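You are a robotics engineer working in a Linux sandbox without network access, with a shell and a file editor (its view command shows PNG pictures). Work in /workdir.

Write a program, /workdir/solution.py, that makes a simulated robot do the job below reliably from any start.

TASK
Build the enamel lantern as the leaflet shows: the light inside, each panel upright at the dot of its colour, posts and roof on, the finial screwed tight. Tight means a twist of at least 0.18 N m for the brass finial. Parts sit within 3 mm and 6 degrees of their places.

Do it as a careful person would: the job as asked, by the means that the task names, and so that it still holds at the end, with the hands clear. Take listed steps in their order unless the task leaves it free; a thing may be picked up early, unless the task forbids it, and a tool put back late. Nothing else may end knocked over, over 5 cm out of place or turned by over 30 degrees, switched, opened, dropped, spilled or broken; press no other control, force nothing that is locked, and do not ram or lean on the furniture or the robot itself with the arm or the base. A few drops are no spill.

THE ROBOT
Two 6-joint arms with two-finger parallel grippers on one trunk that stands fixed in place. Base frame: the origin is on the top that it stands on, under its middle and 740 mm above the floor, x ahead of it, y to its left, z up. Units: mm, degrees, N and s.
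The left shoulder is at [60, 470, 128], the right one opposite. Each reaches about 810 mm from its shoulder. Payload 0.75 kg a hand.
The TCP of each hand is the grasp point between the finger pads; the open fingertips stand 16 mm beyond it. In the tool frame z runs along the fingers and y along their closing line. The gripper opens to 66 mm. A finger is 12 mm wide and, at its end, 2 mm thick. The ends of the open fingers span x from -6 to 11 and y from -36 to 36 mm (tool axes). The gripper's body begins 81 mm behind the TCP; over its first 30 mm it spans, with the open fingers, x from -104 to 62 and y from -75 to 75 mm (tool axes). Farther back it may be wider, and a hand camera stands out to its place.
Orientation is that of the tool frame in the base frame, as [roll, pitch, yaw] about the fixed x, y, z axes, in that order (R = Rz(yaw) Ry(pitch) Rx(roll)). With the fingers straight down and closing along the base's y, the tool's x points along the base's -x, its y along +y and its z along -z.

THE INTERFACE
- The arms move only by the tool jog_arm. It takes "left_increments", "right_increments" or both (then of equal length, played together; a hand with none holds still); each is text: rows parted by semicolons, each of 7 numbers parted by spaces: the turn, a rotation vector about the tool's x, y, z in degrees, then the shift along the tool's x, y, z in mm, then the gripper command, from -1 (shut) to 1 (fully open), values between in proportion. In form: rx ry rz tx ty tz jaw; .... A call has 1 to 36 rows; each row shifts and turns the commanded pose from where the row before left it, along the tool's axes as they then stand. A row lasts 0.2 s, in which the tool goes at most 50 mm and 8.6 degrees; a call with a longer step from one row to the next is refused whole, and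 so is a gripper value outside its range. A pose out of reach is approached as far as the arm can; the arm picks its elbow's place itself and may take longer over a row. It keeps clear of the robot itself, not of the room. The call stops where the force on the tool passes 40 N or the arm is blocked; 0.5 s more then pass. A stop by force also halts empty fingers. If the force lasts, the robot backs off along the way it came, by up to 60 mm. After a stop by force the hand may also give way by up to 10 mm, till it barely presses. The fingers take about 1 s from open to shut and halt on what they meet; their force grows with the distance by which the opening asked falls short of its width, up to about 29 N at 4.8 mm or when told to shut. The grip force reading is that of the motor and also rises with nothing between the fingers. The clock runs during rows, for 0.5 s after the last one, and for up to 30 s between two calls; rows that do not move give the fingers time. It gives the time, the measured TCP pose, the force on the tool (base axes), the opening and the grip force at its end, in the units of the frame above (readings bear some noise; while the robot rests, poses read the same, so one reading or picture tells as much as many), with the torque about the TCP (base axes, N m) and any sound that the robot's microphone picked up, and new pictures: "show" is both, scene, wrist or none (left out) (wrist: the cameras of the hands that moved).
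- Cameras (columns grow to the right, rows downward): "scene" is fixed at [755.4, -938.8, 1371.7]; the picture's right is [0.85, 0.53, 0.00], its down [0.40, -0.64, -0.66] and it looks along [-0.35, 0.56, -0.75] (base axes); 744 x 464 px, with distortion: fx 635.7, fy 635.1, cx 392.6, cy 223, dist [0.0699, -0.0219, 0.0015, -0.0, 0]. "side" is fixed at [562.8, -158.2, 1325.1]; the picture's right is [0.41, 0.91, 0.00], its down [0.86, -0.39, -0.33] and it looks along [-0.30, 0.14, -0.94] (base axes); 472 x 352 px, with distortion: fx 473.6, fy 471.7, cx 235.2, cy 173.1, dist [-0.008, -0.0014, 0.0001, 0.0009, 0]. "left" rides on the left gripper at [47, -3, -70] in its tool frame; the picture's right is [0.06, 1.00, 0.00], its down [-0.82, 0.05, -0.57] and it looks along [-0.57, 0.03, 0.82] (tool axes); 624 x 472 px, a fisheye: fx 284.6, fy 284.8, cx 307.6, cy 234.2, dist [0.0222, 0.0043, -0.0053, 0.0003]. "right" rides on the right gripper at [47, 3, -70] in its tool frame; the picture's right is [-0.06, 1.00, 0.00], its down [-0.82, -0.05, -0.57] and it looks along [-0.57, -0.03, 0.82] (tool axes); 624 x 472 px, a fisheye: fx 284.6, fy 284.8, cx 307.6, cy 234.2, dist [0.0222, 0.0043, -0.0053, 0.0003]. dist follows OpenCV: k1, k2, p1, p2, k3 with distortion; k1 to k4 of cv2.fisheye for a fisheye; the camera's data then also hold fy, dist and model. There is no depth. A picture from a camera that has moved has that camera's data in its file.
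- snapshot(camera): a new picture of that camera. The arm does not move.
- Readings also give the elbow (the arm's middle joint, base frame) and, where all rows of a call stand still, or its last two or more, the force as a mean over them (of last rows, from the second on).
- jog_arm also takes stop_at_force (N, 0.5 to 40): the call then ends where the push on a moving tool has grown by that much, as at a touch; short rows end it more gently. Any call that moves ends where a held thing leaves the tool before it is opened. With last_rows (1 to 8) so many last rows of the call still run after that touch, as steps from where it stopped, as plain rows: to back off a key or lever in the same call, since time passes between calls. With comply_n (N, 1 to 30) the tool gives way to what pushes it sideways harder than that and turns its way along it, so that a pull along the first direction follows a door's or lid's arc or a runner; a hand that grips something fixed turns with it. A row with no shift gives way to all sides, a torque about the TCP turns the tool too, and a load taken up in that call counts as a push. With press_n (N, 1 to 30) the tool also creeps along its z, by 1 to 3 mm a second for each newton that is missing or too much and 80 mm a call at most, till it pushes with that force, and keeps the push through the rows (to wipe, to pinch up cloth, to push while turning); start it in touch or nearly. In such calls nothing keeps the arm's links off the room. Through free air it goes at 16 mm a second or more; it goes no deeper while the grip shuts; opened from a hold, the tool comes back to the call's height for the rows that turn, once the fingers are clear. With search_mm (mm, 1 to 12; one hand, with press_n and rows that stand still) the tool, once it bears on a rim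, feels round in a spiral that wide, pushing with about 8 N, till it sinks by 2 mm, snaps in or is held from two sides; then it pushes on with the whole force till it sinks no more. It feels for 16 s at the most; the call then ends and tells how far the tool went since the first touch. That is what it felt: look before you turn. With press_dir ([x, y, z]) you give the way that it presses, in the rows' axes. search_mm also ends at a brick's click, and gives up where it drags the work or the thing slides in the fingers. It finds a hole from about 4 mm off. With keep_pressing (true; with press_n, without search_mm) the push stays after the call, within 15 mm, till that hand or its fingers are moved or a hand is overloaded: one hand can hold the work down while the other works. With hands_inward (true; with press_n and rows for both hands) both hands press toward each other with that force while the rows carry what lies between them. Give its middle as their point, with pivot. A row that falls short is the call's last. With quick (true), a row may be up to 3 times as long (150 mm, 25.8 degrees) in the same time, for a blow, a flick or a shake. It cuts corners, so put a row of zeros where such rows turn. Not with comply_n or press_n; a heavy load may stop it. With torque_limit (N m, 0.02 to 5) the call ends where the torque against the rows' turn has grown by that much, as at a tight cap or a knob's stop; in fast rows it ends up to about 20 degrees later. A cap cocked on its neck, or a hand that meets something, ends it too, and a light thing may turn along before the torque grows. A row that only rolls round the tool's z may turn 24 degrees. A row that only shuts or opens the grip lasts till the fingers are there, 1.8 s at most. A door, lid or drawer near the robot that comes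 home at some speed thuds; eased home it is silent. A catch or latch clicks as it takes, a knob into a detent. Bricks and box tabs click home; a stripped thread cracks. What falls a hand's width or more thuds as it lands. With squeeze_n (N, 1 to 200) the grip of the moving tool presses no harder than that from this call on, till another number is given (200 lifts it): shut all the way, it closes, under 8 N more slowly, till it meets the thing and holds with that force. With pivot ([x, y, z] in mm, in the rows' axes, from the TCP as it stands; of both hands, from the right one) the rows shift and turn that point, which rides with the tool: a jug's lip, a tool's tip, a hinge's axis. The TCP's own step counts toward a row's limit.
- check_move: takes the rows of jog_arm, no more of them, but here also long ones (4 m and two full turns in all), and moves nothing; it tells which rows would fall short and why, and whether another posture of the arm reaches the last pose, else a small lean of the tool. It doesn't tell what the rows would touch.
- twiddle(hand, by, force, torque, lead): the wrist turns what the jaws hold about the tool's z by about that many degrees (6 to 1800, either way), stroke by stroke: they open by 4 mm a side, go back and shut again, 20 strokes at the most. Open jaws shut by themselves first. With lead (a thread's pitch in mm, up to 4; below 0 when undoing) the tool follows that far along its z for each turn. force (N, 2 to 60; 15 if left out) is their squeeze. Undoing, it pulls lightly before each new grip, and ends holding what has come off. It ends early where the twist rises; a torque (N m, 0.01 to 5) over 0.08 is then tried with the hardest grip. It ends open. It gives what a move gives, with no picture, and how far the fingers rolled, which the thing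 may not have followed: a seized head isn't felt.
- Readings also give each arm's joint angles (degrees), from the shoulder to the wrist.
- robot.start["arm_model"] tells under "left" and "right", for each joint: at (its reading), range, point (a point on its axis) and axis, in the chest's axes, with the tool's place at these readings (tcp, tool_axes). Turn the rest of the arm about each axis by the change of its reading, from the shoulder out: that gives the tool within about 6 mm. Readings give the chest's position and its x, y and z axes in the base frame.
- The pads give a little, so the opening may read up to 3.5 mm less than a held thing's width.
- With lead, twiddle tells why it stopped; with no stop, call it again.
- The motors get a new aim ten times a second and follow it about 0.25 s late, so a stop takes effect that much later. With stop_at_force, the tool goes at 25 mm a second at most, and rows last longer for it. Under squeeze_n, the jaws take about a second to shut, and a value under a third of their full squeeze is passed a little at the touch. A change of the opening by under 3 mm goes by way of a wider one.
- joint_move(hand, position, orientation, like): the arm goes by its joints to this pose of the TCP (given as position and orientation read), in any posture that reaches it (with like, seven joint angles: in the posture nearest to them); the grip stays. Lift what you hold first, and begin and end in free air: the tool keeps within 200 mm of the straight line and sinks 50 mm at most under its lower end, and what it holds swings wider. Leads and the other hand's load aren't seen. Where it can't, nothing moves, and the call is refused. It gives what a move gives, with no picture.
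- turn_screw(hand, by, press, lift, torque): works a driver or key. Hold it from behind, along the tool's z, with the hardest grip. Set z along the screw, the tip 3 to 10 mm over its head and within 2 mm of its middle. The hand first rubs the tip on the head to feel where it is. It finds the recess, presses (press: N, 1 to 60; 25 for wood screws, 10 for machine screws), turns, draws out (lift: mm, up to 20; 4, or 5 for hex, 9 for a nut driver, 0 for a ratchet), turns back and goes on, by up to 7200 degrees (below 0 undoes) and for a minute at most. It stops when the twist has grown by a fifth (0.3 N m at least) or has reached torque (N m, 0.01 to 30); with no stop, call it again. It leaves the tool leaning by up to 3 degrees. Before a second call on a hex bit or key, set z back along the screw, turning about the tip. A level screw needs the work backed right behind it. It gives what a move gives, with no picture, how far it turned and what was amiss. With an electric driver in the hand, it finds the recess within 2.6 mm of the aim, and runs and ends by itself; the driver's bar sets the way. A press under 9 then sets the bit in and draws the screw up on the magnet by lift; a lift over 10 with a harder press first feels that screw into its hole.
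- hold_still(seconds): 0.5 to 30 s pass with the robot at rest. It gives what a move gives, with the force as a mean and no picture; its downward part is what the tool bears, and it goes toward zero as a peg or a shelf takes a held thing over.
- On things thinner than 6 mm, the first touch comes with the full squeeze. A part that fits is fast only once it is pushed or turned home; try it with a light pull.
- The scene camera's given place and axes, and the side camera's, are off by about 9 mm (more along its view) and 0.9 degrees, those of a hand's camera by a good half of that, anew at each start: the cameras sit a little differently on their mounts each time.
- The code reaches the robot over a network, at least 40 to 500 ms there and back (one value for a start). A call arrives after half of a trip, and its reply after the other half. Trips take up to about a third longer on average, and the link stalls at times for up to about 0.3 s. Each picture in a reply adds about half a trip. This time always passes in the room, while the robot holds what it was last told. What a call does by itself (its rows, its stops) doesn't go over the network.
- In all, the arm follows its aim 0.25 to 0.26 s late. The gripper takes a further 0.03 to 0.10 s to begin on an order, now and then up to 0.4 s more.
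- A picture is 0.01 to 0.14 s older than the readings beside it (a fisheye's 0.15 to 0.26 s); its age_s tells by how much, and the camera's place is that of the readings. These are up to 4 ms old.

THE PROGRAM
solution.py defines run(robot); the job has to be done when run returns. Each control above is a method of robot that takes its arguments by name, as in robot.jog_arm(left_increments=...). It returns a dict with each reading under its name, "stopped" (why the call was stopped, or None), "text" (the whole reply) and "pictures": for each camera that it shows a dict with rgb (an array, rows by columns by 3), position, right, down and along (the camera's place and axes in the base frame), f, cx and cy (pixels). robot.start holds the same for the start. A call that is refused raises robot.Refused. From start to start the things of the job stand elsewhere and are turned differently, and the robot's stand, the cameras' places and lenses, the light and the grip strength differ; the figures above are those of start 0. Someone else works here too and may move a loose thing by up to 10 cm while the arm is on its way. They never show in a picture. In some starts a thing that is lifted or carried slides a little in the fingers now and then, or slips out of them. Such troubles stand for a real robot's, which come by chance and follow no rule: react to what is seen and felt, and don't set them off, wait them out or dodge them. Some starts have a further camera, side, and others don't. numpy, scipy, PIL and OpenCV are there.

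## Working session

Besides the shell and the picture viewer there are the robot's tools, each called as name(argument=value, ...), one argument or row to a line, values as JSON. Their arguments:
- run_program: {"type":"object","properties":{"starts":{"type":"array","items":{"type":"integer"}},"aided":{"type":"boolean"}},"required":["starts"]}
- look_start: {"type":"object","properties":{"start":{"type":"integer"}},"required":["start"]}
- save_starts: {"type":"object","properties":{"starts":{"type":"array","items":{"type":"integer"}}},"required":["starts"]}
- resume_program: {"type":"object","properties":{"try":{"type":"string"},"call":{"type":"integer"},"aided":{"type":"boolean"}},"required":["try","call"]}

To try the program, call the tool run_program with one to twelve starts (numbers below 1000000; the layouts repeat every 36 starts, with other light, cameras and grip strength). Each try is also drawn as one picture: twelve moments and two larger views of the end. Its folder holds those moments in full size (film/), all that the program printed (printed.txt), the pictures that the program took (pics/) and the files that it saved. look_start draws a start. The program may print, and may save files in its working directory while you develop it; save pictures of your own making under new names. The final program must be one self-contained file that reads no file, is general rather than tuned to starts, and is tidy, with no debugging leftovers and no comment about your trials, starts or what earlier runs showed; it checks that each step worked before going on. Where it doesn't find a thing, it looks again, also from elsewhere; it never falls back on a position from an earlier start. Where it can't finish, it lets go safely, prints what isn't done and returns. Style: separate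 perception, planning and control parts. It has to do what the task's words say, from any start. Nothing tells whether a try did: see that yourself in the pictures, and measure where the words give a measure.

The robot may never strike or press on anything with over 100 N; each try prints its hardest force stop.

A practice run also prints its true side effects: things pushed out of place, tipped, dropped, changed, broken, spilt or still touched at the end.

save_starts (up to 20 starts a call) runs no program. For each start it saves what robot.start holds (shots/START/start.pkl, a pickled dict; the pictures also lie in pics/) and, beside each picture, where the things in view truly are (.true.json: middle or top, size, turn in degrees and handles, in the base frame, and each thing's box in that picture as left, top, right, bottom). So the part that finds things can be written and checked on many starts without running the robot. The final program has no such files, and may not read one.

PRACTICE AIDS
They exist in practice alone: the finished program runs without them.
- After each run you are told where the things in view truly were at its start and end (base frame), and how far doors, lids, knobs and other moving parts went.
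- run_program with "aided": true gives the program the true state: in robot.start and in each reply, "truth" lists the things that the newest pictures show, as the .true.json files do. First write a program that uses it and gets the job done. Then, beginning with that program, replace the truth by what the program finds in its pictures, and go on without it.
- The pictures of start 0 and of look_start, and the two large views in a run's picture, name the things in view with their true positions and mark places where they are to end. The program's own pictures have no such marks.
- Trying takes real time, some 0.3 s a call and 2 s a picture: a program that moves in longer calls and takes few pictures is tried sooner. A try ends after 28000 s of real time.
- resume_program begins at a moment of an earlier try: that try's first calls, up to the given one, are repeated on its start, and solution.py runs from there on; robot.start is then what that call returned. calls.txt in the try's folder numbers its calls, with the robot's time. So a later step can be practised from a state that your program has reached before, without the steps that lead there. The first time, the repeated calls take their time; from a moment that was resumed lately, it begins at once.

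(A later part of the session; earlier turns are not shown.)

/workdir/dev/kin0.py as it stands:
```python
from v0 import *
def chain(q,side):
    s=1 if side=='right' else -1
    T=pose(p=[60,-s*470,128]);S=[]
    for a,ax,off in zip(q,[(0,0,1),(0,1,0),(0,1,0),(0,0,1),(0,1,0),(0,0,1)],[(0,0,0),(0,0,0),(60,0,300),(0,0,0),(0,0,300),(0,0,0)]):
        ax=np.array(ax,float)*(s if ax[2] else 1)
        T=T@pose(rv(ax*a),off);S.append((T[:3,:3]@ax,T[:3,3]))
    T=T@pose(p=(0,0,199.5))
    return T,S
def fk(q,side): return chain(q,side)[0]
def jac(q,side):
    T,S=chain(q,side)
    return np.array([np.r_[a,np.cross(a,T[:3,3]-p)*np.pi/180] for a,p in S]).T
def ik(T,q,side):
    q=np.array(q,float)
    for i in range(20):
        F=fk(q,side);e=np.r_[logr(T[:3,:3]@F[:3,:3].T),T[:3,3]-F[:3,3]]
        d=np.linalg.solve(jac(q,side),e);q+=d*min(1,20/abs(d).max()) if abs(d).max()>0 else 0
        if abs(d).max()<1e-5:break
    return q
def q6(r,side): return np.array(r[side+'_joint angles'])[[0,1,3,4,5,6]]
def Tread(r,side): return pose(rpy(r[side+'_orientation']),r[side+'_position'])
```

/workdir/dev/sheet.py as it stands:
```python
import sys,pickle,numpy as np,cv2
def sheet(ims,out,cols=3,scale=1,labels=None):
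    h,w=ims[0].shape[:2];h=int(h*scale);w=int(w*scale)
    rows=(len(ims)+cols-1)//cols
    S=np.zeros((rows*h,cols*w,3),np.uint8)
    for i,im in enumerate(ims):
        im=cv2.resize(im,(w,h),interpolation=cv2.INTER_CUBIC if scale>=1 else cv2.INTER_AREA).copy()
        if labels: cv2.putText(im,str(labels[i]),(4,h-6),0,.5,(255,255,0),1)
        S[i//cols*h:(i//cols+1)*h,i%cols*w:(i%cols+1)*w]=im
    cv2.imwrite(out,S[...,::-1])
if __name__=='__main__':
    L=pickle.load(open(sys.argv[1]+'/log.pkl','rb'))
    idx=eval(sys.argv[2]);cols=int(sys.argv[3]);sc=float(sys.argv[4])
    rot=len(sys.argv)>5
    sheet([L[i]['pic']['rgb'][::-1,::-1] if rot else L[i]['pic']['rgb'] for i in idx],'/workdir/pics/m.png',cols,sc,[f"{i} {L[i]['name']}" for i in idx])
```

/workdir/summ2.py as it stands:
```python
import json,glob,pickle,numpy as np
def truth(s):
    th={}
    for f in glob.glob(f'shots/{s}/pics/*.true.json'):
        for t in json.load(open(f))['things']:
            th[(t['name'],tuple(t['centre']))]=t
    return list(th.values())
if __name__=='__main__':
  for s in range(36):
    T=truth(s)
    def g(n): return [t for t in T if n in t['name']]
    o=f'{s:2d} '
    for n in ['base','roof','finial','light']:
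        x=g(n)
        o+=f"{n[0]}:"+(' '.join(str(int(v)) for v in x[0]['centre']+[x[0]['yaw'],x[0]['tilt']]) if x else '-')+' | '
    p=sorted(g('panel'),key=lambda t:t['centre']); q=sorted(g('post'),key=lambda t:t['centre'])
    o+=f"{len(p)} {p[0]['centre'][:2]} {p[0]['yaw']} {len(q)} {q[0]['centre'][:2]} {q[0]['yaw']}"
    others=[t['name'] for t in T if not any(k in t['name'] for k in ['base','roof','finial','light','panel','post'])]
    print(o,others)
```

View /workdir/pics/m.png

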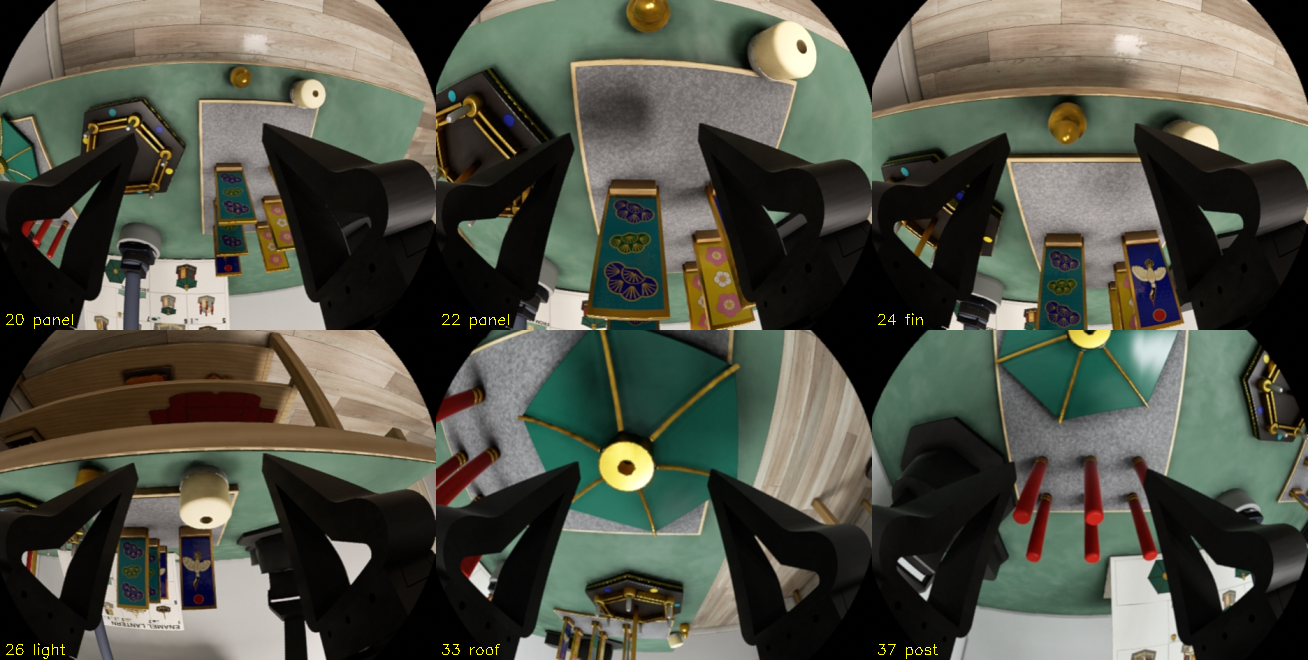

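```bash
cd /workdir; python3 summ2.py | cut -c1-120; cd dev; python3 t9.py 2>&1 | cut -c1-200; python3 - <<'E'
import pickle
L=pickle.load(open('../runs/004_start11/log.pkl','rb'))
print([(i,l['name'],l['side'][0]) for i,l in enumerate(L)])
E
```

```text
 0 b:252 6 94 -56 0 | r:238 249 34 -3 0 | f:344 -213 20 -120 0 | l:326 -335 23 49 18 | 6 [50.0, -280.0] 90.0 6 [40.0, 19
 1 b:225 24 94 -98 0 | r:240 300 34 18 0 | f:344 -209 13 -92 90 | l:312 -346 23 -167 16 | 6 [50.0, -280.0] 90.0 6 [40.0,
 2 b:244 22 94 83 0 | r:220 255 34 90 0 | f:281 -159 30 138 0 | l:274 -264 29 -89 0 | 6 [50.0, -280.0] 90.0 6 [40.0, 195
 3 b:216 5 94 -80 0 | r:254 250 34 -174 0 | f:310 -105 12 124 112 | l:324 -261 25 -4 21 | 6 [50.0, -280.0] 90.0 6 [40.0,
 4 b:278 -9 94 65 0 | r:261 280 34 -5 0 | f:296 -162 30 -134 0 | l:296 -363 19 -105 0 | 6 [50.0, -280.0] 90.0 6 [40.0, 1
 5 b:174 -13 94 87 0 | r:204 224 34 87 0 | f:339 -132 13 116 90 | l:304 -334 25 -173 26 | 6 [53.0, -280.0] 90.0 6 [40.0,
 6 b:222 13 94 -10 0 | r:220 255 34 90 0 | f:327 -126 20 134 0 | l:246 -259 29 144 0 | 6 [50.0, -280.0] 90.0 6 [40.0, 19
 7 b:177 24 94 100 0 | r:243 284 34 149 0 | f:273 -116 13 -4 90 | l:321 -279 25 58 26 | 6 [50.0, -280.0] 90.0 6 [40.0, 1
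 8 b:172 2 94 99 0 | r:220 255 34 90 0 | f:255 -157 30 82 0 | l:240 -357 19 -2 0 | 6 [58.0, -266.0] 87.0 6 [40.0, 195.0]
 9 b:265 29 94 90 0 | r:220 255 34 90 0 | f:262 -114 20 -180 0 | l:252 -299 29 37 0 | 6 [50.0, -280.0] 90.0 6 [40.0, 195
10 b:176 14 94 76 0 | r:240 278 34 131 0 | f:346 -147 20 85 0 | l:300 -343 24 -146 18 | 6 [50.0, -280.0] 90.0 6 [40.0, 1
11 b:223 -21 94 89 0 | r:238 259 34 162 0 | f:342 -199 20 -15 0 | l:329 -293 23 -121 17 | 6 [50.0, -280.0] 90.0 6 [40.0,
12 b:265 9 94 135 0 | r:235 260 34 -155 0 | f:263 -170 30 -31 0 | l:262 -373 19 -132 0 | 6 [51.0, -270.0] 90.0 6 [40.0, 
13 b:241 -7 94 94 0 | r:220 255 34 90 0 | f:260 -155 30 -144 0 | l:267 -318 29 3 0 | 6 [66.0, -271.0] 88.0 6 [40.0, 195.
14 b:262 -8 94 -50 0 | r:220 255 34 90 0 | f:307 -205 30 -98 0 | l:333 -273 19 101 0 | 6 [50.0, -280.0] 90.0 6 [40.0, 19
15 b:222 0 94 109 0 | r:257 245 34 23 0 | f:346 -173 20 179 0 | l:303 -351 19 165 0 | 6 [50.0, -280.0] 90.0 6 [40.0, 195
16 b:236 10 94 -26 0 | r:220 255 34 90 0 | f:259 -141 30 -87 0 | l:256 -350 19 178 90 | 6 [57.0, -267.0] 89.0 6 [40.0, 1
17 b:168 2 94 97 0 | r:232 237 34 -93 0 | f:310 -169 30 11 0 | l:298 -344 24 -128 17 | 6 [59.0, -268.0] 87.0 6 [40.0, 19
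18 b:171 -16 94 81 0 | r:220 255 34 90 0 | f:285 -212 30 14 0 | l:252 -301 29 -107 0 | 6 [50.0, -280.0] 90.0 6 [40.0, 19
19 b:166 27 94 96 0 | r:220 255 34 90 0 | f:297 -99 14 -170 90 | l:247 -265 29 95 0 | 6 [58.0, -259.0] 87.0 6 [40.0, 195
20 b:228 -21 94 172 0 | r:220 255 34 90 0 | f:248 -149 30 162 0 | l:321 -340 19 -38 0 | 6 [51.0, -269.0] 88.0 6 [40.0, 1
21 b:161 -4 94 90 0 | r:254 271 34 -91 0 | f:314 -132 30 156 0 | l:316 -327 19 104 0 | 6 [67.0, -259.0] 89.0 6 [40.0, 19
22 b:247 18 94 -98 0 | r:241 280 34 17 0 | f:257 -124 20 -111 0 | l:326 -276 24 -76 19 | 6 [50.0, -280.0] 90.0 6 [40.0, 
23 b:230 -2 94 63 0 | r:258 293 34 157 0 | f:292 -201 30 -133 0 | l:288 -343 24 96 18 | 6 [50.0, -280.0] 90.0 6 [40.0, 1
24 b:260 26 94 81 0 | r:220 255 34 90 0 | f:331 -126 20 22 0 | l:270 -326 26 -135 28 | 6 [53.0, -189.0] 92.0 6 [40.0, 19
25 b:155 5 94 90 0 | r:245 259 34 144 0 | f:285 -105 20 35 0 | l:328 -293 24 90 18 | 6 [50.0, -280.0] 90.0 6 [40.0, 195.
26 b:173 -2 94 91 0 | r:244 261 34 -13 0 | f:337 -106 13 -45 90 | l:297 -259 29 124 0 | 6 [51.0, -184.0] 91.0 6 [40.0, 1
27 b:168 -11 94 91 0 | r:257 245 34 121 0 | f:314 -101 20 9 0 | l:303 -304 29 -142 0 | 6 [54.0, -277.0] 89.0 6 [40.0, 19
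28 b:180 -25 94 86 0 | r:239 251 34 81 0 | f:337 -192 20 16 0 | l:265 -357 19 168 90 | 6 [50.0, -280.0] 90.0 6 [40.0, 19
29 b:234 -4 94 24 0 | r:242 249 34 -147 0 | f:347 -186 14 99 90 | l:308 -301 29 12 0 | 6 [57.0, -183.0] 91.0 6 [40.0, 19
30 b:246 19 94 -84 0 | r:220 255 34 90 0 | f:297 -124 20 -106 0 | l:273 -280 29 90 0 | 6 [50.0, -280.0] 90.0 6 [40.0, 19
31 b:163 -27 94 93 0 | r:246 235 34 150 0 | f:303 -187 30 -87 0 | l:313 -344 24 -42 17 | 6 [50.0, -280.0] 90.0 6 [40.0, 
32 b:222 -18 94 7 0 | r:233 267 34 178 0 | f:283 -119 13 175 90 | l:338 -329 19 -98 0 | 6 [50.0, -280.0] 90.0 6 [40.0, 1
33 b:180 -12 94 83 0 | r:256 254 34 49 0 | f:346 -183 20 175 0 | l:333 -339 19 153 0 | 6 [50.0, -280.0] 90.0 6 [40.0, 19
34 b:174 5 94 95 0 | r:233 227 34 -168 0 | f:337 -91 20 -69 0 | l:325 -277 24 11 22 | 6 [52.0, -264.0] 88.0 6 [40.0, 195
35 b:167 -32 94 91 0 | r:213 290 34 179 0 | f:328 -120 13 142 90 | l:247 -345 23 -11 17 | 6 [50.0, -280.0] 90.0 6 [40.0,
[] [0.24 0.21 0.08 0.37 0.38 0.56]
4 right 29 off [-1.51  0.14  0.32  2.31  1.42 -1.79] sag [ 0.   -0.02 -0.03 -0.19 -0.16  0.  ] 
   mount [-0.05 -0.12 -0.04 -0.17  0.29 -0.82] base [-0.38 -0.21  0.05  0.21] -0.7 link [0. 0. 0. 0. 0.] gain  sd [0.22 0.18 0.08 0.34 0.41 0.52]
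4 left 33 off [ 0.66 -0.46  0.37  0.3  -1.51  6.33] sag [ 0.    0.03 -0.09  0.12 -0.19  0.  ] 
   mount [-0.02 -0.04 -0.14 -0.14 -0.2  -0.83] base [-0.28 -0.49 -0.62 -0.18] 3.0 link [0. 0. 0. 0. 0.] gain  sd [0.22 0.28 0.09 0.49 0.52 0.49]
22 right 34 off [ 0.04  0.5   0.33 -0.91  0.54 -1.92] sag [ 0.   -0.03 -0.07 -0.27 -0.05  0.  ] 
   mount [-0.11 -0.06 -0.04 -0.23  0.07 -0.49] base [-0.57  0.29 -0.13  0.06] -0.4 link [0. 0. 0. 0. 0.] gain  sd [0.29 0.19 0.08 0.31 0.34 0.46]
22 left 26 off [ 1.49  0.71  0.21 -3.15 -0.83  4.63] sag [ 0.   -0.05 -0.17 -0.56 -0.2   0.  ] 
   mount [-0.69  0.33 -0.1  -2.1   2.06  2.37] base [-0.74 -0.    0.1   0.17] 2.6 link [0. 0. 0. 0. 0.] gain  sd [0.29 0.44 0.11 0.33 0.31 0.42]
29 right 32 off [-1.14  0.04  0.54  1.85  0.88 -0.89] sag [ 0.   -0.01 -0.08 -0.26 -0.06  0.  ] 
   mount [-0.08  0.06 -0.02 -0.19  0.17 -0.33] base [-0.37 -0.14 -0.07 -0.01] 0.1 link [0. 0. 0. 0. 0.] gain  sd [0.17 0.1  0.06 0.18 0.3  0.5 ]
29 left 34 off [ 0.8   0.73  0.1  -2.75  0.08 -0.96] sag [ 0.   -0.03 -0.04 -0.02  0.16  0.  ] 
   mount [ 0.04  0.15  0.02 -0.5   0.01 -0.31] base [0.21 0.02 0.57 0.13] -0.8 link [0. 0. 0. 0. 0.] gain  sd [0.16 0.38 0.1  0.35 0.47 0.45]
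['sag'] [0.22 0.21 0.09 0.34 0.37 0.48]
['sag', 'link'] [0.19 0.21 0.09 0.32 0.28 0.44]
['sag', 'link', 'gain'] [0.19 0.2  0.08 0.31 0.29 0.4 ]
[(0, 'leaf', 'r'), (1, 'leaf', 'r'), (2, 'leaf', 'r'), (3, 'leaf', 'l'), (4, 'leaf', 'l'), (5, 'leaf', 'l'), (6, 'base', 'r'), (7, 'base', 'r'), (8, 'base', 'r'), (9, 'base', 'r'), (10, 'base', 'r'), (11, 'base', 'r'), (12, 'base', 'r'), (13, 'base', 'r'), (14, 'base', 'r'), (15, 'base', 'r'), (16, 'base', 'r'), (17, 'base', 'r'), (18, 'rod', 'r'), (19, 'rod', 'r'), (20, 'panel', 'r'), (21, 'panel', 'r'), (22, 'panel', 'r'), (23, 'panel', 'r'), (24, 'fin', 'r'), (25, 'fin', 'r'), (26, 'light', 'r'), (27, 'light', 'r'), (28, 'light', 'r'), (29, 'light', 'r'), (30, 'panel', 'r'), (31, 'panel', 'r'), (32, 'roof', 'l'), (33, 'roof', 'l'), (34, 'roof', 'l'), (35, 'roof', 'l'), (36, 'roof', 'l'), (37, 'post', 'l'), (38, 'post', 'l'), (39, 'post', 'l')]
```

```bash
cd /workdir; python3 dev/sheet.py runs/004_start11 "[1,2,3,4]" 2 1 r
```

```text
(no output)
```

View /workdir/pics/m.png

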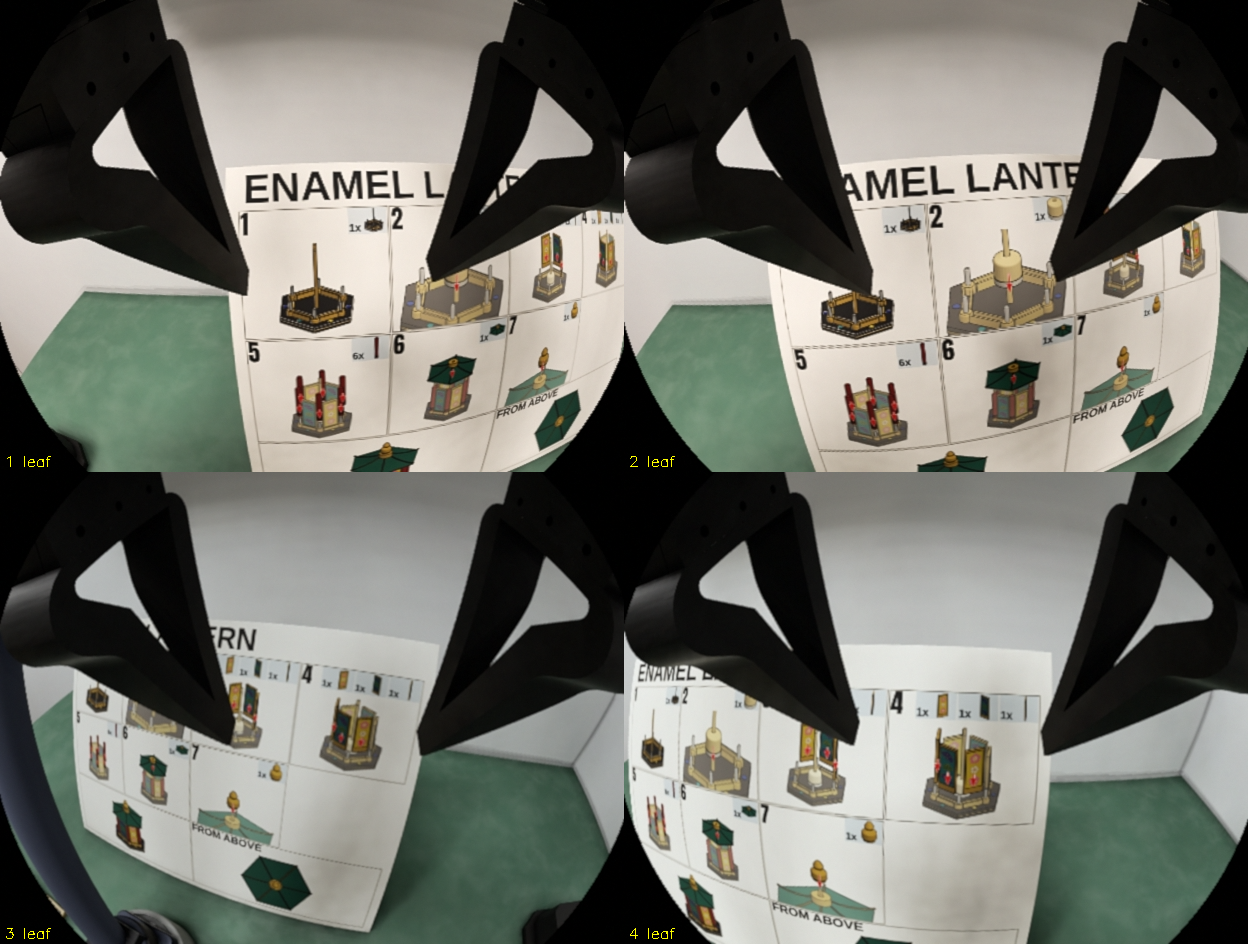

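```bash
mkdir -p /workdir/src; cd /workdir/src
cat > 10_geometry.py <<'E'
"""Builds the enamel lantern with two arms, guided by their hand cameras.

The file has five parts: geometry, models (of the robot and of the kit), perception, planning and
control; the job at the end ties them together.  Units are mm, degrees, N and s.  A pose is a 4 x 4
matrix, and a twist is six numbers: a rotation vector, then a shift.
"""
import itertools
from collections import namedtuple
from dataclasses import dataclass, field

import cv2
import numpy as np
from numpy.linalg import inv, norm
from scipy.optimize import least_squares
from scipy.spatial.transform import Rotation


class Trouble(Exception):
    """A step did not work out; the text says what was seen or felt."""


# ----------------------------------------------------------------------------------------------
# Geometry
# ----------------------------------------------------------------------------------------------

X, Y, Z = np.eye(3)


def turn(vector):
    """The rotation matrix of a rotation vector."""
    return cv2.Rodrigues(np.radians(np.asarray(vector, float)))[0]


def frame(rotation=np.eye(3), position=(0, 0, 0)):
    pose = np.eye(4)
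    pose[:3, :3], pose[:3, 3] = rotation, position
    return pose


def motion(six):
    return frame(turn(six[:3]), six[3:])


def twist(pose):
    return np.r_[Rotation.from_matrix(pose[:3, :3]).as_rotvec(degrees=True), pose[:3, 3]]


def spun(angle, axis=Z):
    return frame(turn(angle * axis))


def shifted(pose, offset):
    return frame(pose[:3, :3], pose[:3, 3] + offset)


def carry(pose, points):
    return np.asarray(points) @ pose[:3, :3].T + pose[:3, 3]


def unit(vectors):
    return vectors / (norm(vectors, axis=-1, keepdims=True) + 1e-12)


def heading(angle):
    """Level unit vectors at these angles from the x axis."""
    angle = np.radians(angle)
    return np.stack([np.cos(angle), np.sin(angle), np.zeros_like(angle)], -1)


def bearing(vector):
    return np.degrees(np.arctan2(vector[1], vector[0]))


def angle_between(a, b):
    return np.degrees(np.arctan2(norm(np.cross(a, b)), np.dot(a, b)))


def wrapped(angle, period=360):
    return (angle + period / 2) % period - period / 2


def levelled(pose):
    """The pose with its z axis set upright by the least turn."""
    axis = pose[:3, 2]
    return frame(turn(unit(np.cross(axis, Z)) * angle_between(axis, Z)) @ pose[:3, :3], pose[:3, 3])


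class Solid(namedtuple("Solid", "pose half rounding")):
    """A box about its pose whose upright edges are rounded, so that it can also be a cylinder."""

    @classmethod
    def box(cls, low, high):
        low, high = np.array(low, float), np.array(high, float)
        return cls(frame(position=(low + high) / 2), (high - low) / 2, 0)

    @classmethod
    def cylinder(cls, radius, bottom, top, at=(0, 0)):
        half = np.array([radius, radius, (top - bottom) / 2])
        return cls(frame(position=(at[0], at[1], (top + bottom) / 2)), half, radius)

    def moved(self, pose):
        return Solid(pose @ self.pose, self.half, self.rounding)

    def local(self, points):
        return (points - self.pose[:3, 3]) @ self.pose[:3, :3]

    def distance(self, points):
        """How far the points lie outside; negative inside."""
        over = abs(self.local(points)) - self.half
        x, y, z = over[..., 0] + self.rounding, over[..., 1] + self.rounding, over[..., 2]
        side = (np.hypot(np.maximum(x, 0), np.maximum(y, 0)) + np.minimum(np.maximum(x, y), 0)
                - self.rounding)
        return np.hypot(np.maximum(side, 0), np.maximum(z, 0)) + np.minimum(np.maximum(side, z), 0)

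    def hides(self, eye, points, margin=1.0):
        """Which points lie behind the solid, seen from the eye."""
        start = self.local(eye)
        rays = self.local(points) - start + 1e-9
        half = self.half + margin
        low, high = (-half - start) / rays, (half - start) / rays
        enter = np.maximum(np.minimum(low, high).max(1), 0)
        leave = np.minimum(np.maximum(low, high).min(1), 1 - 3 / norm(rays, axis=1))
        hidden = enter < leave
        if self.rounding:
            nearest = np.clip(-(rays[:, :2] @ start[:2]) / (rays[:, :2] ** 2).sum(1), enter, leave)
            hidden &= norm(start[:2] + nearest[:, None] * rays[:, :2], axis=1) < half[0]
        return hidden

    def outline(self):
        """Points whose convex hull is the solid."""
        if self.rounding:
            ring = self.rounding * heading(np.arange(0, 360, 30))
            points = np.vstack([ring + self.half[2] * Z, ring - self.half[2] * Z])
        else:
            points = np.array(list(itertools.product((-1, 1), repeat=3))) * self.half
        return carry(self.pose, points)


E
cat > 20_robot.py <<'E'
# ----------------------------------------------------------------------------------------------
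# Model of the robot
# ----------------------------------------------------------------------------------------------

UPPER_ARM = np.array([60.0, 0.0, 300.0])
FOREARM = 300.0
WRIST_TO_TCP = 199.5
FULL_OPENING = 66.0
PAD = np.array([4.5, 0.0, 12.0])  # where the fingers bear on a thing, in the tool frame

# The part of the joints' ranges that is used: off their stops, the stretched arm and the straight wrist.
JOINT_LOW = np.array([-120, -80, 30, -115, 20, -168])
JOINT_HIGH = np.array([120, 66, 165, 115, 121, 168])

# One finger's corners in the tool frame; y counts outward from its pad.
FINGER = {"heel": (-23.28, 6.12, -45.05), "far tip": (-0.99, -0.13, 15.87),
          "near tip": (10.1, -0.05, 15.98), "nail": (9.35, 3.6, 12.47), "back": (18.05, 22.96, -31.24),
          "window 1": (9.99, 6.93, -43.3), "window 2": (6.21, 5.23, -24.27),
          "window 3": (-2.96, 7.63, -55.55), "window 4": (8.02, 7.43, -55.57)}


def tool_rotation(yaw, lean=0.0, roll=0.0):
    """Fingers down, the camera looking toward the yaw; leaning tips the fingers back toward it."""
    return turn(yaw * Z) @ np.diag([-1.0, 1.0, -1.0]) @ turn(lean * Y) @ turn(roll * X)


class Arm:
    """An arm's kinematics, with the errors of its readings and of its camera's mount."""

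    def __init__(self, side, start):
        self.side = side
        self.sign = 1 if side == "right" else -1
        self.shoulder = np.array([60.0, -470.0 * self.sign, 128.0])
        self.offsets = np.zeros(6)
        self.shift = np.zeros(3)
        picture = start["pictures"][side]
        axes = Rotation.from_matrix(np.c_[picture["right"], picture["down"], picture["along"]])
        self.mount = inv(self.read_pose(start)) @ frame(axes.as_matrix(), picture["position"])

    def read_pose(self, reply):
        rotation = Rotation.from_euler("xyz", reply[self.side + "_orientation"], degrees=True)
        return frame(rotation.as_matrix(), reply[self.side + "_position"])

    def links(self, joints):
        """The elbow, the wrist and the tool's pose, by the drawing."""
        upper = turn(self.sign * joints[0] * Z) @ turn(joints[1] * Y)
        lower = upper @ turn(joints[2] * Y)
        tool = (lower @ turn(self.sign * joints[3] * Z) @ turn(joints[4] * Y)
                @ turn(self.sign * joints[5] * Z))
        elbow = self.shoulder + upper @ UPPER_ARM
        wrist = elbow + FOREARM * lower[:, 2]
        return elbow, wrist, frame(tool, wrist + WRIST_TO_TCP * tool[:, 2])

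    def drawn_pose(self, joints):
        return self.links(joints)[2]

    def drawn_joints(self, pose):
        """The inverse of drawn_pose; beyond reach the arm comes out stretched."""
        wrist = pose[:3, 3] - WRIST_TO_TCP * pose[:3, 2] - self.shoulder
        upper = norm(UPPER_ARM)
        kink = np.arctan2(UPPER_ARM[0], UPPER_ARM[2])
        bend = np.arccos(np.clip((wrist @ wrist - upper ** 2 - FOREARM ** 2) / (2 * upper * FOREARM), -1, 1))
        rise = (np.arctan2(norm(wrist[:2]), wrist[2]) - kink
                - np.arctan2(FOREARM * np.sin(bend), upper + FOREARM * np.cos(bend)))
        swing, rise, bend = bearing(wrist), np.degrees(rise), np.degrees(bend + kink)
        rest = (turn(swing * Z) @ turn((rise + bend) * Y)).T @ pose[:3, :3]
        return np.array([self.sign * swing, rise, bend, self.sign * bearing(rest[:, 2]),
                         np.degrees(np.arccos(np.clip(rest[2, 2], -1, 1))),
                         self.sign * bearing((-rest[2, 0], rest[2, 1]))])

    def pose(self, joints):
        """Where the tool truly is at these readings."""
        return shifted(self.drawn_pose(joints + self.offsets), self.shift)

    def joints(self, pose, spare=0.0):
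        """The readings at which the tool truly has this pose; None where that is out of range."""
        joints = self.drawn_joints(shifted(pose, -self.shift)) - self.offsets
        joints[5] = wrapped(joints[5])
        if np.all(joints >= JOINT_LOW + spare) and np.all(joints <= JOINT_HIGH - spare):
            return joints
        return None


def ball_row(a, b, count):
    """Balls (x, y, z, radius) evenly from a to b."""
    return np.linspace(a, b, count)


def finger_balls(opening):
    one = np.vstack([ball_row((0.2, 1.1, 14.8, 1.2), (-21, 10, -45, 4), 14),
                     ball_row((8.9, 1.1, 14.8, 1.2), (15, 10, -45, 4), 14),
                     ball_row((1, 2.5, 11, 1.5), (-14, 19, -32, 4), 8),
                     ball_row((8.2, 2.5, 11, 1.5), (14.5, 19, -32, 4), 8),
                     ball_row((-14, 20, -48, 14), (14, 20, -48, 14), 3),
                     ball_row((-14, 20, -68, 14), (14, 20, -68, 14), 3)]) + [0, opening / 2, 0, 0]
    return np.vstack([one, one * [1, -1, 1, 1]])


BODY_BALLS = np.vstack([
    *(ball_row((x, -66, -91, 10), (x, 66, -91, 10), 11) for x in (-20, 0, 20)),
    ball_row((54, 0, -77, 12), (30, 0, -105, 12), 4),
    *(ball_row((-40, y, -100, 12), (-96, y, -108, 12), 5) for y in (-12, 12)),
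    *(ball_row((-96, y, -108, 12), (-115, y, -135, 12), 3) for y in (-12, 12)),
    ball_row((0, 0, -125, 38), (0, 0, -WRIST_TO_TCP, 42), 4)])

TABLE = Solid.box((-400, -900, -100), (400, 900, 0))
TRUNK = [Solid.cylinder(24, 0, 900), Solid.cylinder(52, 0, 95),
         *(Solid.cylinder(62, 0, 190, (60, y)) for y in (-470, 470))]


E
cat > 30_kit.py <<'E'
# ----------------------------------------------------------------------------------------------
# Models of the kit
# ----------------------------------------------------------------------------------------------

class Edges(namedtuple("Edges", "points along outward tint")):
    """Samples of a thing's edges.  The mix of red, green and blue in tint falls off outward; a tint
    of zeros stands for any change of colour."""

    @classmethod
    def of(cls, points, along, outward, tint):
        return cls(*(np.broadcast_to(np.asarray(a, float), np.shape(points))
                     for a in (points, along, outward, tint)))

    @classmethod
    def line(cls, a, b, outward, tint, count):
        points = np.linspace(a, b, 2 * count + 1)[1::2]
        return cls.of(points, unit(np.subtract(b, a)), outward, tint)

    @classmethod
    def circle(cls, centre, radius, tint, count, outward=1):
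        spokes = heading(np.arange(count) * 360 / count)
        return cls.of(np.add(centre, radius * spokes), np.cross(Z, spokes), outward * spokes, tint)

    @classmethod
    def join(cls, pieces):
        return cls(*map(np.vstack, zip(*pieces)))

    def turned(self, rotation):
        return Edges(self.points @ rotation.T, self.along @ rotation.T, self.outward @ rotation.T, self.tint)

    def where(self, keep):
        return Edges(*(a[keep] for a in self))


ANY = (0, 0, 0)
BRIGHT = (0.7, 0.7, 0)
DARK = (-0.58, -0.58, -0.58)
GOLDEN = (0.6, 0.35, -0.72)
RED = (0.7, -0.7, 0)


class Fingers:
    """Both fingers as their own camera sees them."""

    def __init__(self, opening):
        self.corners = {name: np.add(at, opening / 2 * Y) for name, at in FINGER.items()}

    def edges(self, eye):
        one = Edges.join([Edges.line(self.corners[a], self.corners[b], outward, DARK, count)
                          for a, b, outward, count in (("heel", "far tip", -Y, 18),
                                                       ("far tip", "near tip", Z - Y, 5),
                                                       ("nail", "back", X + Y, 18),
                                                       ("window 1", "window 2", -X, 6),
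                                                       ("window 3", "window 4", Z, 6))])
        return Edges.join([one, one.turned(np.diag([1, -1, 1]))])

    def outlines(self):
        corners = [self.corners[name] for name in ("heel", "far tip", "near tip", "nail", "back")]
        inner = corners[1][1]
        corners += [(x, inner + y, z) for x, y, z in
                    ((27, 10, -42), (27, 34, -42), (22, 34, -70), (-20, 34, -75), (-26, 7, -75))]
        one = np.vstack([np.linspace(a, b, 8) for a, b in zip(corners, np.roll(corners, -1, 0))])
        return one, one * [1, -1, 1]


class Base:
    """The base, with its frame on the table and x toward a corner."""
    name = "base"
    PLATE, RAIL_TOP, PIN_TOP, ROD_TOP = 18.0, 29.0, 53.0, 187.0
    SLOT, DOT, PIN = 57.15, 71.74, 66.0
    SIDES = np.arange(30, 390, 60)
    CORNERS = np.arange(0, 360, 60)
    plate = Solid.cylinder(92, 0, 18)
    rod = Solid.cylinder(4, 0, ROD_TOP)

    def __init__(self):
        side = [Edges.circle((self.DOT, 0, self.PLATE), 5.35, ANY, 12),
                Edges.line((79.7, -40, self.PLATE), (79.7, 40, self.PLATE), X, ANY, 12)]
        side += [Edges.line((x, -20, self.RAIL_TOP), (x, 20, self.RAIL_TOP), way * X, BRIGHT, 10)
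                 for x, way in ((50.77, -1), (53.56, 1), (60.74, -1), (63.56, 1))]
        corner = [Edges.circle((self.PIN, 0, self.RAIL_TOP), 8.04, BRIGHT, 20),
                  Edges.circle((self.PIN, 0, self.PIN_TOP), 2.15, BRIGHT, 8)]
        sector = Edges.join([Edges.join(side).turned(turn(30 * Z)), *corner])
        self.all_edges = Edges.join([sector.turned(turn(a * Z)) for a in self.CORNERS])
        self.pins = [Solid.cylinder(3.3, 0, self.PIN_TOP, at) for at in self.PIN * heading(self.CORNERS)]
        self.solids = [self.plate, Solid.cylinder(72, 0, self.RAIL_TOP), self.rod, *self.pins]
        self.marks = [("brass", 1, self.hexagon((52.2, 62.1), self.RAIL_TOP)),
                      ("dark", 0.5, self.hexagon((25, 38), self.PLATE)),
                      ("brass", -1, self.hexagon((40, 76), self.RAIL_TOP))]

    def hexagon(self, apothems, height):
        return np.array([turn(a * Z) @ (x, y, height) for a in self.SIDES for x in apothems
                         for y in np.linspace(-0.5 * x, 0.5 * x, 5)])

    def edges(self, eye):
        return self.all_edges.where(~self.rod.hides(eye, self.all_edges.points))


E
cat > 40_perception.py <<'E'
# ----------------------------------------------------------------------------------------------
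# Perception
# ----------------------------------------------------------------------------------------------

def sample(image, pixels):
    """The image's values at pixels given as an array of rows by columns by 2."""
    return cv2.remap(image, pixels.astype(np.float32), None, cv2.INTER_LINEAR, borderMode=cv2.BORDER_REPLICATE)


def ramp(values, zero, one):
    return np.clip((values - zero) / (one - zero), 0, 1)


def hue_within(hue, low, high, soft):
    return ramp(abs(wrapped(hue - (low + high) / 2)), (high - low) / 2 + soft, (high - low) / 2)


# How much a pixel looks like each material, from its hue, saturation and value.
COLOURS = {
    "brass": lambda h, s, v: hue_within(h, 30, 62, 8) * ramp(s, 0.3, 0.5) * ramp(v, 0.15, 0.3),
    "dark": lambda h, s, v: ramp(v, 0.5, 0.3) * ramp(s, 0.6, 0.4),
}


class View:
    """A hand camera's picture and where it was taken."""

    def __init__(self, arm, joints, opening, picture):
        self.arm, self.joints, self.opening = arm, joints, opening
        self.rgb = np.asarray(picture["rgb"], np.uint8)
        self.focal = np.array([picture["f"], picture["fy"]])
        self.centre = np.array([picture["cx"], picture["cy"]])
        self.distortion = np.r_[np.asarray(picture["dist"])[::-1], 1]
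        self.colours = {}
        self.refresh()

    def refresh(self):
        """Takes over the arm's present calibration."""
        self.tool = self.arm.pose(self.joints)
        self.camera = self.tool @ self.arm.mount
        self.eye = self.camera[:3, 3]
        blind = np.ones(self.rgb.shape[:2], np.uint8)
        cv2.circle(blind, tuple(map(int, self.centre)), int(1.14 * self.focal[0]), 0, -1)
        blind[[0, -1]] = blind[:, [0, -1]] = 1
        for outline in Fingers(self.opening).outlines():
            cv2.fillPoly(blind, [np.round(self.project(carry(self.tool, outline))).astype(np.int32)], 1)
        self.clear = 1 - cv2.dilate(blind, np.ones((9, 9))).astype(np.float32)

    def project(self, points):
        seen = (points - self.eye) @ self.camera[:3, :3]
        radius = np.hypot(seen[..., 0], seen[..., 1]) + 1e-9
        angle = np.minimum(np.arctan2(radius, seen[..., 2]), 1.7)
        scale = angle * np.polyval(self.distortion, angle * angle) / radius
        return seen[..., :2] * scale[..., None] * self.focal + self.centre

    def shows(self, points, blockers=()):
        """Which points are in the picture and hidden neither by a finger nor by these solids."""
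        shown = sample(self.clear, self.project(points)[None])[0] > 0.5
        for solid in blockers:
            shown &= ~solid.hides(self.eye, points)
        return shown

    def colour(self, name):
        if name not in self.colours:
            smooth = cv2.GaussianBlur(self.rgb.astype(np.float32) / 255, (0, 0), 0.7)
            hsv = cv2.split(cv2.cvtColor(smooth, cv2.COLOR_RGB2HSV))
            self.colours[name] = COLOURS[name](*hsv).astype(np.float32)
        return self.colours[name]

    def normals(self, edges, pose):
        """The edges' pixels, and the outward normals there."""
        pixels = self.project(carry(pose, edges.points))
        along = unit(self.project(carry(pose, edges.points + 0.05 * edges.along)) - pixels)
        outward = self.project(carry(pose, edges.points + 0.05 * edges.outward)) - pixels
        normals = along[:, ::-1] * [-1, 1]
        return pixels, normals * np.where((normals * outward).sum(1) < 0, -1, 1)[:, None]

    def find_edges(self, pixels, normals, tint, reach):
        """Seeks an edge along each normal: how far off it lies in pixels, and its contrast."""
        step, span = 0.25, 3
        offsets = np.arange(-reach - 1, reach + 1.01, step)
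        across = normals[:, None, ::-1] * [-1, 1]
        line = pixels[:, None] + offsets[:, None] * normals[:, None]
        image = self.rgb.astype(np.float32)
        profile = sum(cv2.remap(image, (line + k * across).astype(np.float32), None, cv2.INTER_CUBIC,
                                borderMode=cv2.BORDER_REPLICATE) for k in (-1, 0, 1)) / 3
        drop, offsets = profile[:, :-2 * span] - profile[:, 2 * span:], offsets[span:-span]
        drop = np.where(tint.any(1)[:, None], (drop * tint[:, None]).sum(2), norm(drop, axis=2))
        middle = drop[:, 1:-1]
        peaks = np.where((middle >= drop[:, :-2]) & (middle > drop[:, 2:]), middle, 0)
        best = (peaks * np.exp(-0.5 * (offsets[1:-1] / (0.8 * reach)) ** 2)).argmax(1)
        rows = np.arange(len(best))
        before, at, after = (drop[rows, best + k] for k in range(3))
        fine = np.clip(0.5 * (before - after) / np.minimum(before - 2 * at + after, -1e-6), -1, 1)
        return offsets[best + 1] + step * fine, peaks[rows, best]


# share: the part of the edges in view that were found where the pose puts them; count: how many
# were found; information: the inverse covariance of the pose's twist about the pivot.
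Fit = namedtuple("Fit", "pose share count information")
FINE, WIDE = (3, 2, 1.5, 1.5), (7, 5, 4, 3, 2, 1.5, 1.5)


def fit_edges(shape, guess, views, spread, reaches=WIDE, blockers=(), pivot=None, prior=None, masked=True):
    """Moves a shape from the guess till its edges lie on those in the views.

    The pose is expected to differ from the prior (else the guess) by a twist of about `spread`, in
    the frame `pivot` (else its own)."""
    prior = guess if prior is None else prior
    pivot = prior if pivot is None else pivot
    inner = inv(pivot) @ prior
    state = twist(inv(pivot) @ guess @ inv(inner))
    information = stiffness = np.diag(1 / np.square(spread))
    noise = 0.5 if len(views) == 1 else 1.0
    errors, sought = np.zeros(0), 0
    for reach in reaches:
        pose = pivot @ motion(state) @ inner
        matches, sought = [], 0
        for view in views:
            edges = shape.edges(carry(inv(pose), view.eye))
            if masked and len(edges.points):
                edges = edges.where(view.shows(carry(pose, edges.points), blockers))
            if len(edges.points):
                pixels, normals = view.normals(edges, pose)
                offsets, contrast = view.find_edges(pixels, normals, edges.tint, reach)
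                good = contrast > 9
                sought += len(good)
                matches.append((view, edges.points[good], (pixels + offsets[:, None] * normals)[good],
                                normals[good], ramp(contrast[good], 0, 35)))
        if not sum(len(match[1]) for match in matches):
            return Fit(pose, 0.0, 0, stiffness)

        def misses(six):
            moved = pivot @ motion(six) @ inner
            return np.concatenate([((v.project(carry(moved, points)) - pixels) * normals).sum(1)
                                   for v, points, pixels, normals, _ in matches])

        trust = np.concatenate([match[4] for match in matches])
        errors = misses(state)
        slopes = np.array([(misses(state + 0.01 * axis) - errors) / 0.01 for axis in np.eye(6)]).T
        step = np.zeros(6)
        for scale in (0.6, 0.4, 0.3, 0.25, 0.25):
            weights = trust / (1 + ((errors + slopes @ step) / (2 * noise * scale * reach)) ** 2) / noise ** 2
            information = slopes.T @ (weights[:, None] * slopes) + stiffness
            step = -np.linalg.solve(information, slopes.T @ (weights * errors) + stiffness @ state)
        state, errors = state + step, errors + slopes @ step
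    count = int((abs(errors) < 1.5 * noise).sum())
    return Fit(pivot @ motion(state) @ inner, count / max(sought, 1), count, information)


def search(shape, views, stances, low, high, step=2.5, known=(), count=4, apart=10):
    """The best places of a shape between two corners (x, y), as a list of (score, pose).

    Each stance is a pose at x = y = 0.  The shape's marks are (colour, weight, points); the
    outlines of the known solids are left out of the pictures."""
    margin = int(max(norm(carry(stance, points)[:, :2], axis=1).max()
                     for stance in stances for _, _, points in shape.marks) / step) + 2
    xs, ys = (np.arange(a - margin * step, b + (margin + 1) * step, step) for a, b in zip(low, high))
    cells = np.stack(np.meshgrid(xs, ys, [0.0], indexing="ij"), -1)[:, :, 0]
    size = len(xs) - 2 * margin, len(ys) - 2 * margin
    masks = [uncovered(view, known) for view in views]
    names = sorted({name for name, _, _ in shape.marks})
    layers = {}

    def layer(level):
        if level not in layers:
            pixels = [view.project(cells + level * step * Z) for view in views]
            seen = [sample(mask, p) for mask, p in zip(masks, pixels)]
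            total = np.maximum(sum(seen), 1)
            layers[level] = {name: sum(s * sample(view.colour(name), p)
                                       for view, p, s in zip(views, pixels, seen)) / total for name in names}
        return layers[level]

    best, which = np.full(size, -np.inf), np.zeros(size, int)
    for index, stance in enumerate(stances):
        score = np.zeros(size, np.float32)
        for name, weight, points in shape.marks:
            places = np.round(carry(stance, points) / step).astype(int) + [margin, margin, 0]
            score += weight / len(places) * sum(layer(k)[name][i:i + size[0], j:j + size[1]] for i, j, k in places)
        which[score > best] = index
        best = np.maximum(best, score)
    cells, found = cells[margin:-margin, margin:-margin], []
    while len(found) < count and best.max() > 0:
        at = np.unravel_index(best.argmax(), size)
        found.append((best[at], shifted(stances[which[at]], cells[at])))
        best[norm(cells - cells[at], axis=2) < apart] = 0
    return found


def uncovered(view, solids):
    """The part of a view that shows neither the fingers nor these solids."""
    mask = view.clear.copy()
    for solid in solids:
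        hull = cv2.convexHull(np.round(view.project(solid.outline())).astype(np.int32))
        cv2.fillConvexPoly(mask, hull, 0)
        cv2.polylines(mask, [hull], True, 0, 3)
    return mask


def sight_mount(view):
    """The camera's place on the hand, as the outline of the fingers in this view tells it."""
    fingers = Fingers(view.opening)
    edges = fingers.edges(None)
    shade = cv2.GaussianBlur(np.log(view.rgb.astype(np.float32).mean(2) + 15), (0, 0), 1.5)
    normals = view.normals(edges, view.tool)[1]
    offset = np.zeros(3)
    for step, steps in ((2.0, 9), (0.6, 3)):
        trials = offset + step * np.array(list(itertools.product(range(-steps, steps + 1), repeat=3)))
        pixels = view.project(carry(view.tool, edges.points + trials[:, None]))
        rise = sample(shade, pixels + 2 * normals) - sample(shade, pixels - 2 * normals)
        offset = trials[np.clip(rise, -1, 1).mean(1).argmax()]
    pivot = shifted(view.camera, view.tool[:3, :3] @ offset)
    found = fit_edges(fingers, view.tool @ frame(position=offset), [view], [0.3] * 3 + [3] * 3,
                      pivot=pivot, masked=False)
    return found._replace(pose=inv(found.pose) @ view.camera)


def calibrate_mount(arm, views):
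    """Sets the camera's place on the hand from those views that show the fingers well."""
    fits = [sight_mount(view) for view in views]
    good = [twist(inv(arm.mount) @ fit.pose) for fit in fits if fit.share > 0.6]
    if not good:
        raise Trouble(f"the {arm.side} camera does not show its fingers clearly")
    arm.mount = arm.mount @ motion(np.median(good, 0))
    for view in views:
        view.refresh()


# A picture of the base: the base's pose in the camera's frame, and how sure that is.
Sighting = namedtuple("Sighting", "view pose whitening")


def sighting_of(view, fit):
    floor = np.diag(np.square([0.15, 0.15, 0.1, 0.4, 0.4, 0.5]))
    return Sighting(view, inv(view.camera) @ fit.pose, inv(np.linalg.cholesky(inv(fit.information) + floor)))


def calibrate_arms(arms, mounts, sightings):
    """Finds the arms' errors that make all sightings show one base standing on the table.

    Returns that base's pose and how far each sighting is from it, in standard deviations."""
    spread = np.array([1.5, 0.7, 0.5, 2.5, 1.2, 4, 1, 1, 2, 0.15, 0.15, 0.15, 0.5, 0.5, 0.8])
    first = levelled(sightings[-1].view.camera @ sightings[-1].pose)
    first[2, 3] = 0

    def apply(values):
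        for arm, mount, own in zip(arms, mounts, values[3:].reshape(len(arms), -1) * spread):
            arm.offsets, arm.shift, arm.mount = own[:6], own[6:9], mount @ motion(own[9:])
        return first @ motion([0, 0, *values[:3], 0])

    def misses(values):
        base = apply(values)
        return np.array([whitening @ twist(inv(view.arm.pose(view.joints) @ view.arm.mount @ pose) @ base)
                         for view, pose, whitening in sightings])

    values = np.zeros(3 + len(arms) * len(spread))
    for loss in ("linear", "cauchy"):
        values = least_squares(lambda v: np.r_[misses(v).ravel(), v[3:]], values, loss=loss, f_scale=3,
                               max_nfev=12).x
    errors, base = norm(misses(values), axis=1), apply(values)
    for sighting in sightings:
        sighting.view.refresh()
    return base, errors


E
cat > ../build.py <<'E'
import glob,sys
src=''.join(open(f).read() for f in sorted(glob.glob('/workdir/src/*.py'))).rstrip()+'\n'
open('/workdir/dev/sol.py','w').write(src)
if len(sys.argv)>1:
    if sys.argv[1]!='final':
        src+='\n\n'+open('/workdir/dev/hooks.py').read()
        for a in sys.argv[1:]:
            if a!='dev': src+='\n\n'+open(f'/workdir/dev/{a}.py').read()
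    open('/workdir/solution.py','w').write(src)
    compile(src,'solution.py','exec')
print(src.count('\n'),'lines')
E
cd /workdir; python3 build.py; cat > dev/t10.py <<'E'
from sol import *
import pickle,time
np.set_printoptions(precision=2,suppress=True,linewidth=200)
t=time.time();out=[]
for n in range(40):
    d=pickle.load(open(f'../shots/{n}/start.pkl','rb'))
    for s in('left','right'):
        a=Arm(s,d);q=a.drawn_joints(a.read_pose(d))
        v=View(a,q,d[s+'_opening'],d['pictures'][s])
        f=sight_mount(v);out.append([f.share,*twist(inv(a.mount)@f.pose),*(q-np.array(d[s+'_joint angles'])[[0,1,3,4,5,6]])])
out=np.array(out);print(time.time()-t,np.sort(out[:,0])[:10],out.mean(0),out.std(0))
for r in(4,22,29):
    L=pickle.load(open(f'../runs/007_start{r}/log.pkl','rb'));d=pickle.load(open(f'../shots/{r}/start.pkl','rb'))
    for s in('left','right'):
        a=Arm(s,d);o=[]
        for l in [l for l in L if l['side']==s][::3]:
            v=View(a,a.drawn_joints(a.read_pose(l['read'])),l['read'][s+'_opening'],l['pic']);f=sight_mount(v);o.append([v.opening,f.share,*twist(inv(a.mount)@f.pose)])
        o=np.array(o);print(r,s,np.median(o,0),o.std(0),o[:,1].min())
        if r==22 and s=='left':print(o)
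E
cd dev; python3 t10.py
```

```text
609 lines
6.040692329406738 [0.8  0.82 0.83 0.83 0.84 0.85 0.86 0.86 0.86 0.86] [ 0.91  0.02  0.11  0.05  0.46 -0.55  0.29  0.01 -0.1   0.17 -0.04 -0.09  0.06] [0.04 0.3  0.28 0.32 3.31 3.42 6.25 0.03 0.04 0.07 0.04 0.06 0.05]
4 left [41.7   0.75 -0.18  0.44  0.07  0.13 -1.01 -3.82] [25.78  0.15  0.04  0.16  0.11  0.27  0.38  2.83] 0.37735849056603776
4 right [41.4   0.76 -0.12  0.24  0.45 -0.83  1.9  -7.64] [25.72  0.14  0.03  0.12  0.06  0.21  0.81  3.18] 0.42452830188679247
22 left [41.5   0.78  0.33 -0.05  0.33 -3.01  2.14 15.21] [25.76  0.17  0.08  0.07  0.13  0.16  0.36  1.4 ] 0.22641509433962265
[[66.2   0.8   0.42 -0.02  0.35 -3.11  2.25 14.98]
 [32.9   0.76  0.22 -0.19  0.3  -2.79  1.91 15.4 ]
 [ 6.1   0.63  0.22  0.08  0.25 -3.03  1.03 18.49]
 [65.7   0.88  0.38 -0.09  0.34 -2.99  2.18 15.16]
 [16.5   0.73  0.31 -0.02  0.28 -2.97  1.45 17.24]
 [ 0.    0.23  0.15 -0.06 -0.12 -3.46  2.14 12.63]
 [50.    0.85  0.38 -0.09  0.33 -2.94  2.15 15.19]
 [65.5   0.83  0.35 -0.01  0.37 -3.06  2.03 15.58]
 [66.2   0.86  0.39 -0.04  0.36 -3.04  2.2  15.02]
 [33.    0.83  0.23 -0.09  0.37 -2.91  1.93 15.36]
 [ 6.8   0.76  0.31  0.07  0.3  -3.18  2.36 13.86]
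 [66.    0.76  0.37 -0.13  0.36 -2.89  2.14 15.23]]
22 right [41.45  0.77 -0.07 -0.01  0.29 -0.39 -2.32  4.44] [25.51  0.14  0.06  0.13  0.11  0.2   0.65  2.38] 0.4528301886792453
29 left [41.3   0.8  -0.51 -0.07  0.29 -5.08  0.97 -5.24] [25.86  0.14  0.04  0.29  0.28  0.93  0.76  2.71] 0.3867924528301887
29 right [41.15  0.77 -0.01 -0.56  0.06  0.03  0.77  0.29] [25.67  0.18  0.09  0.25  0.25  0.56  1.3   5.64] 0.33962264150943394
```

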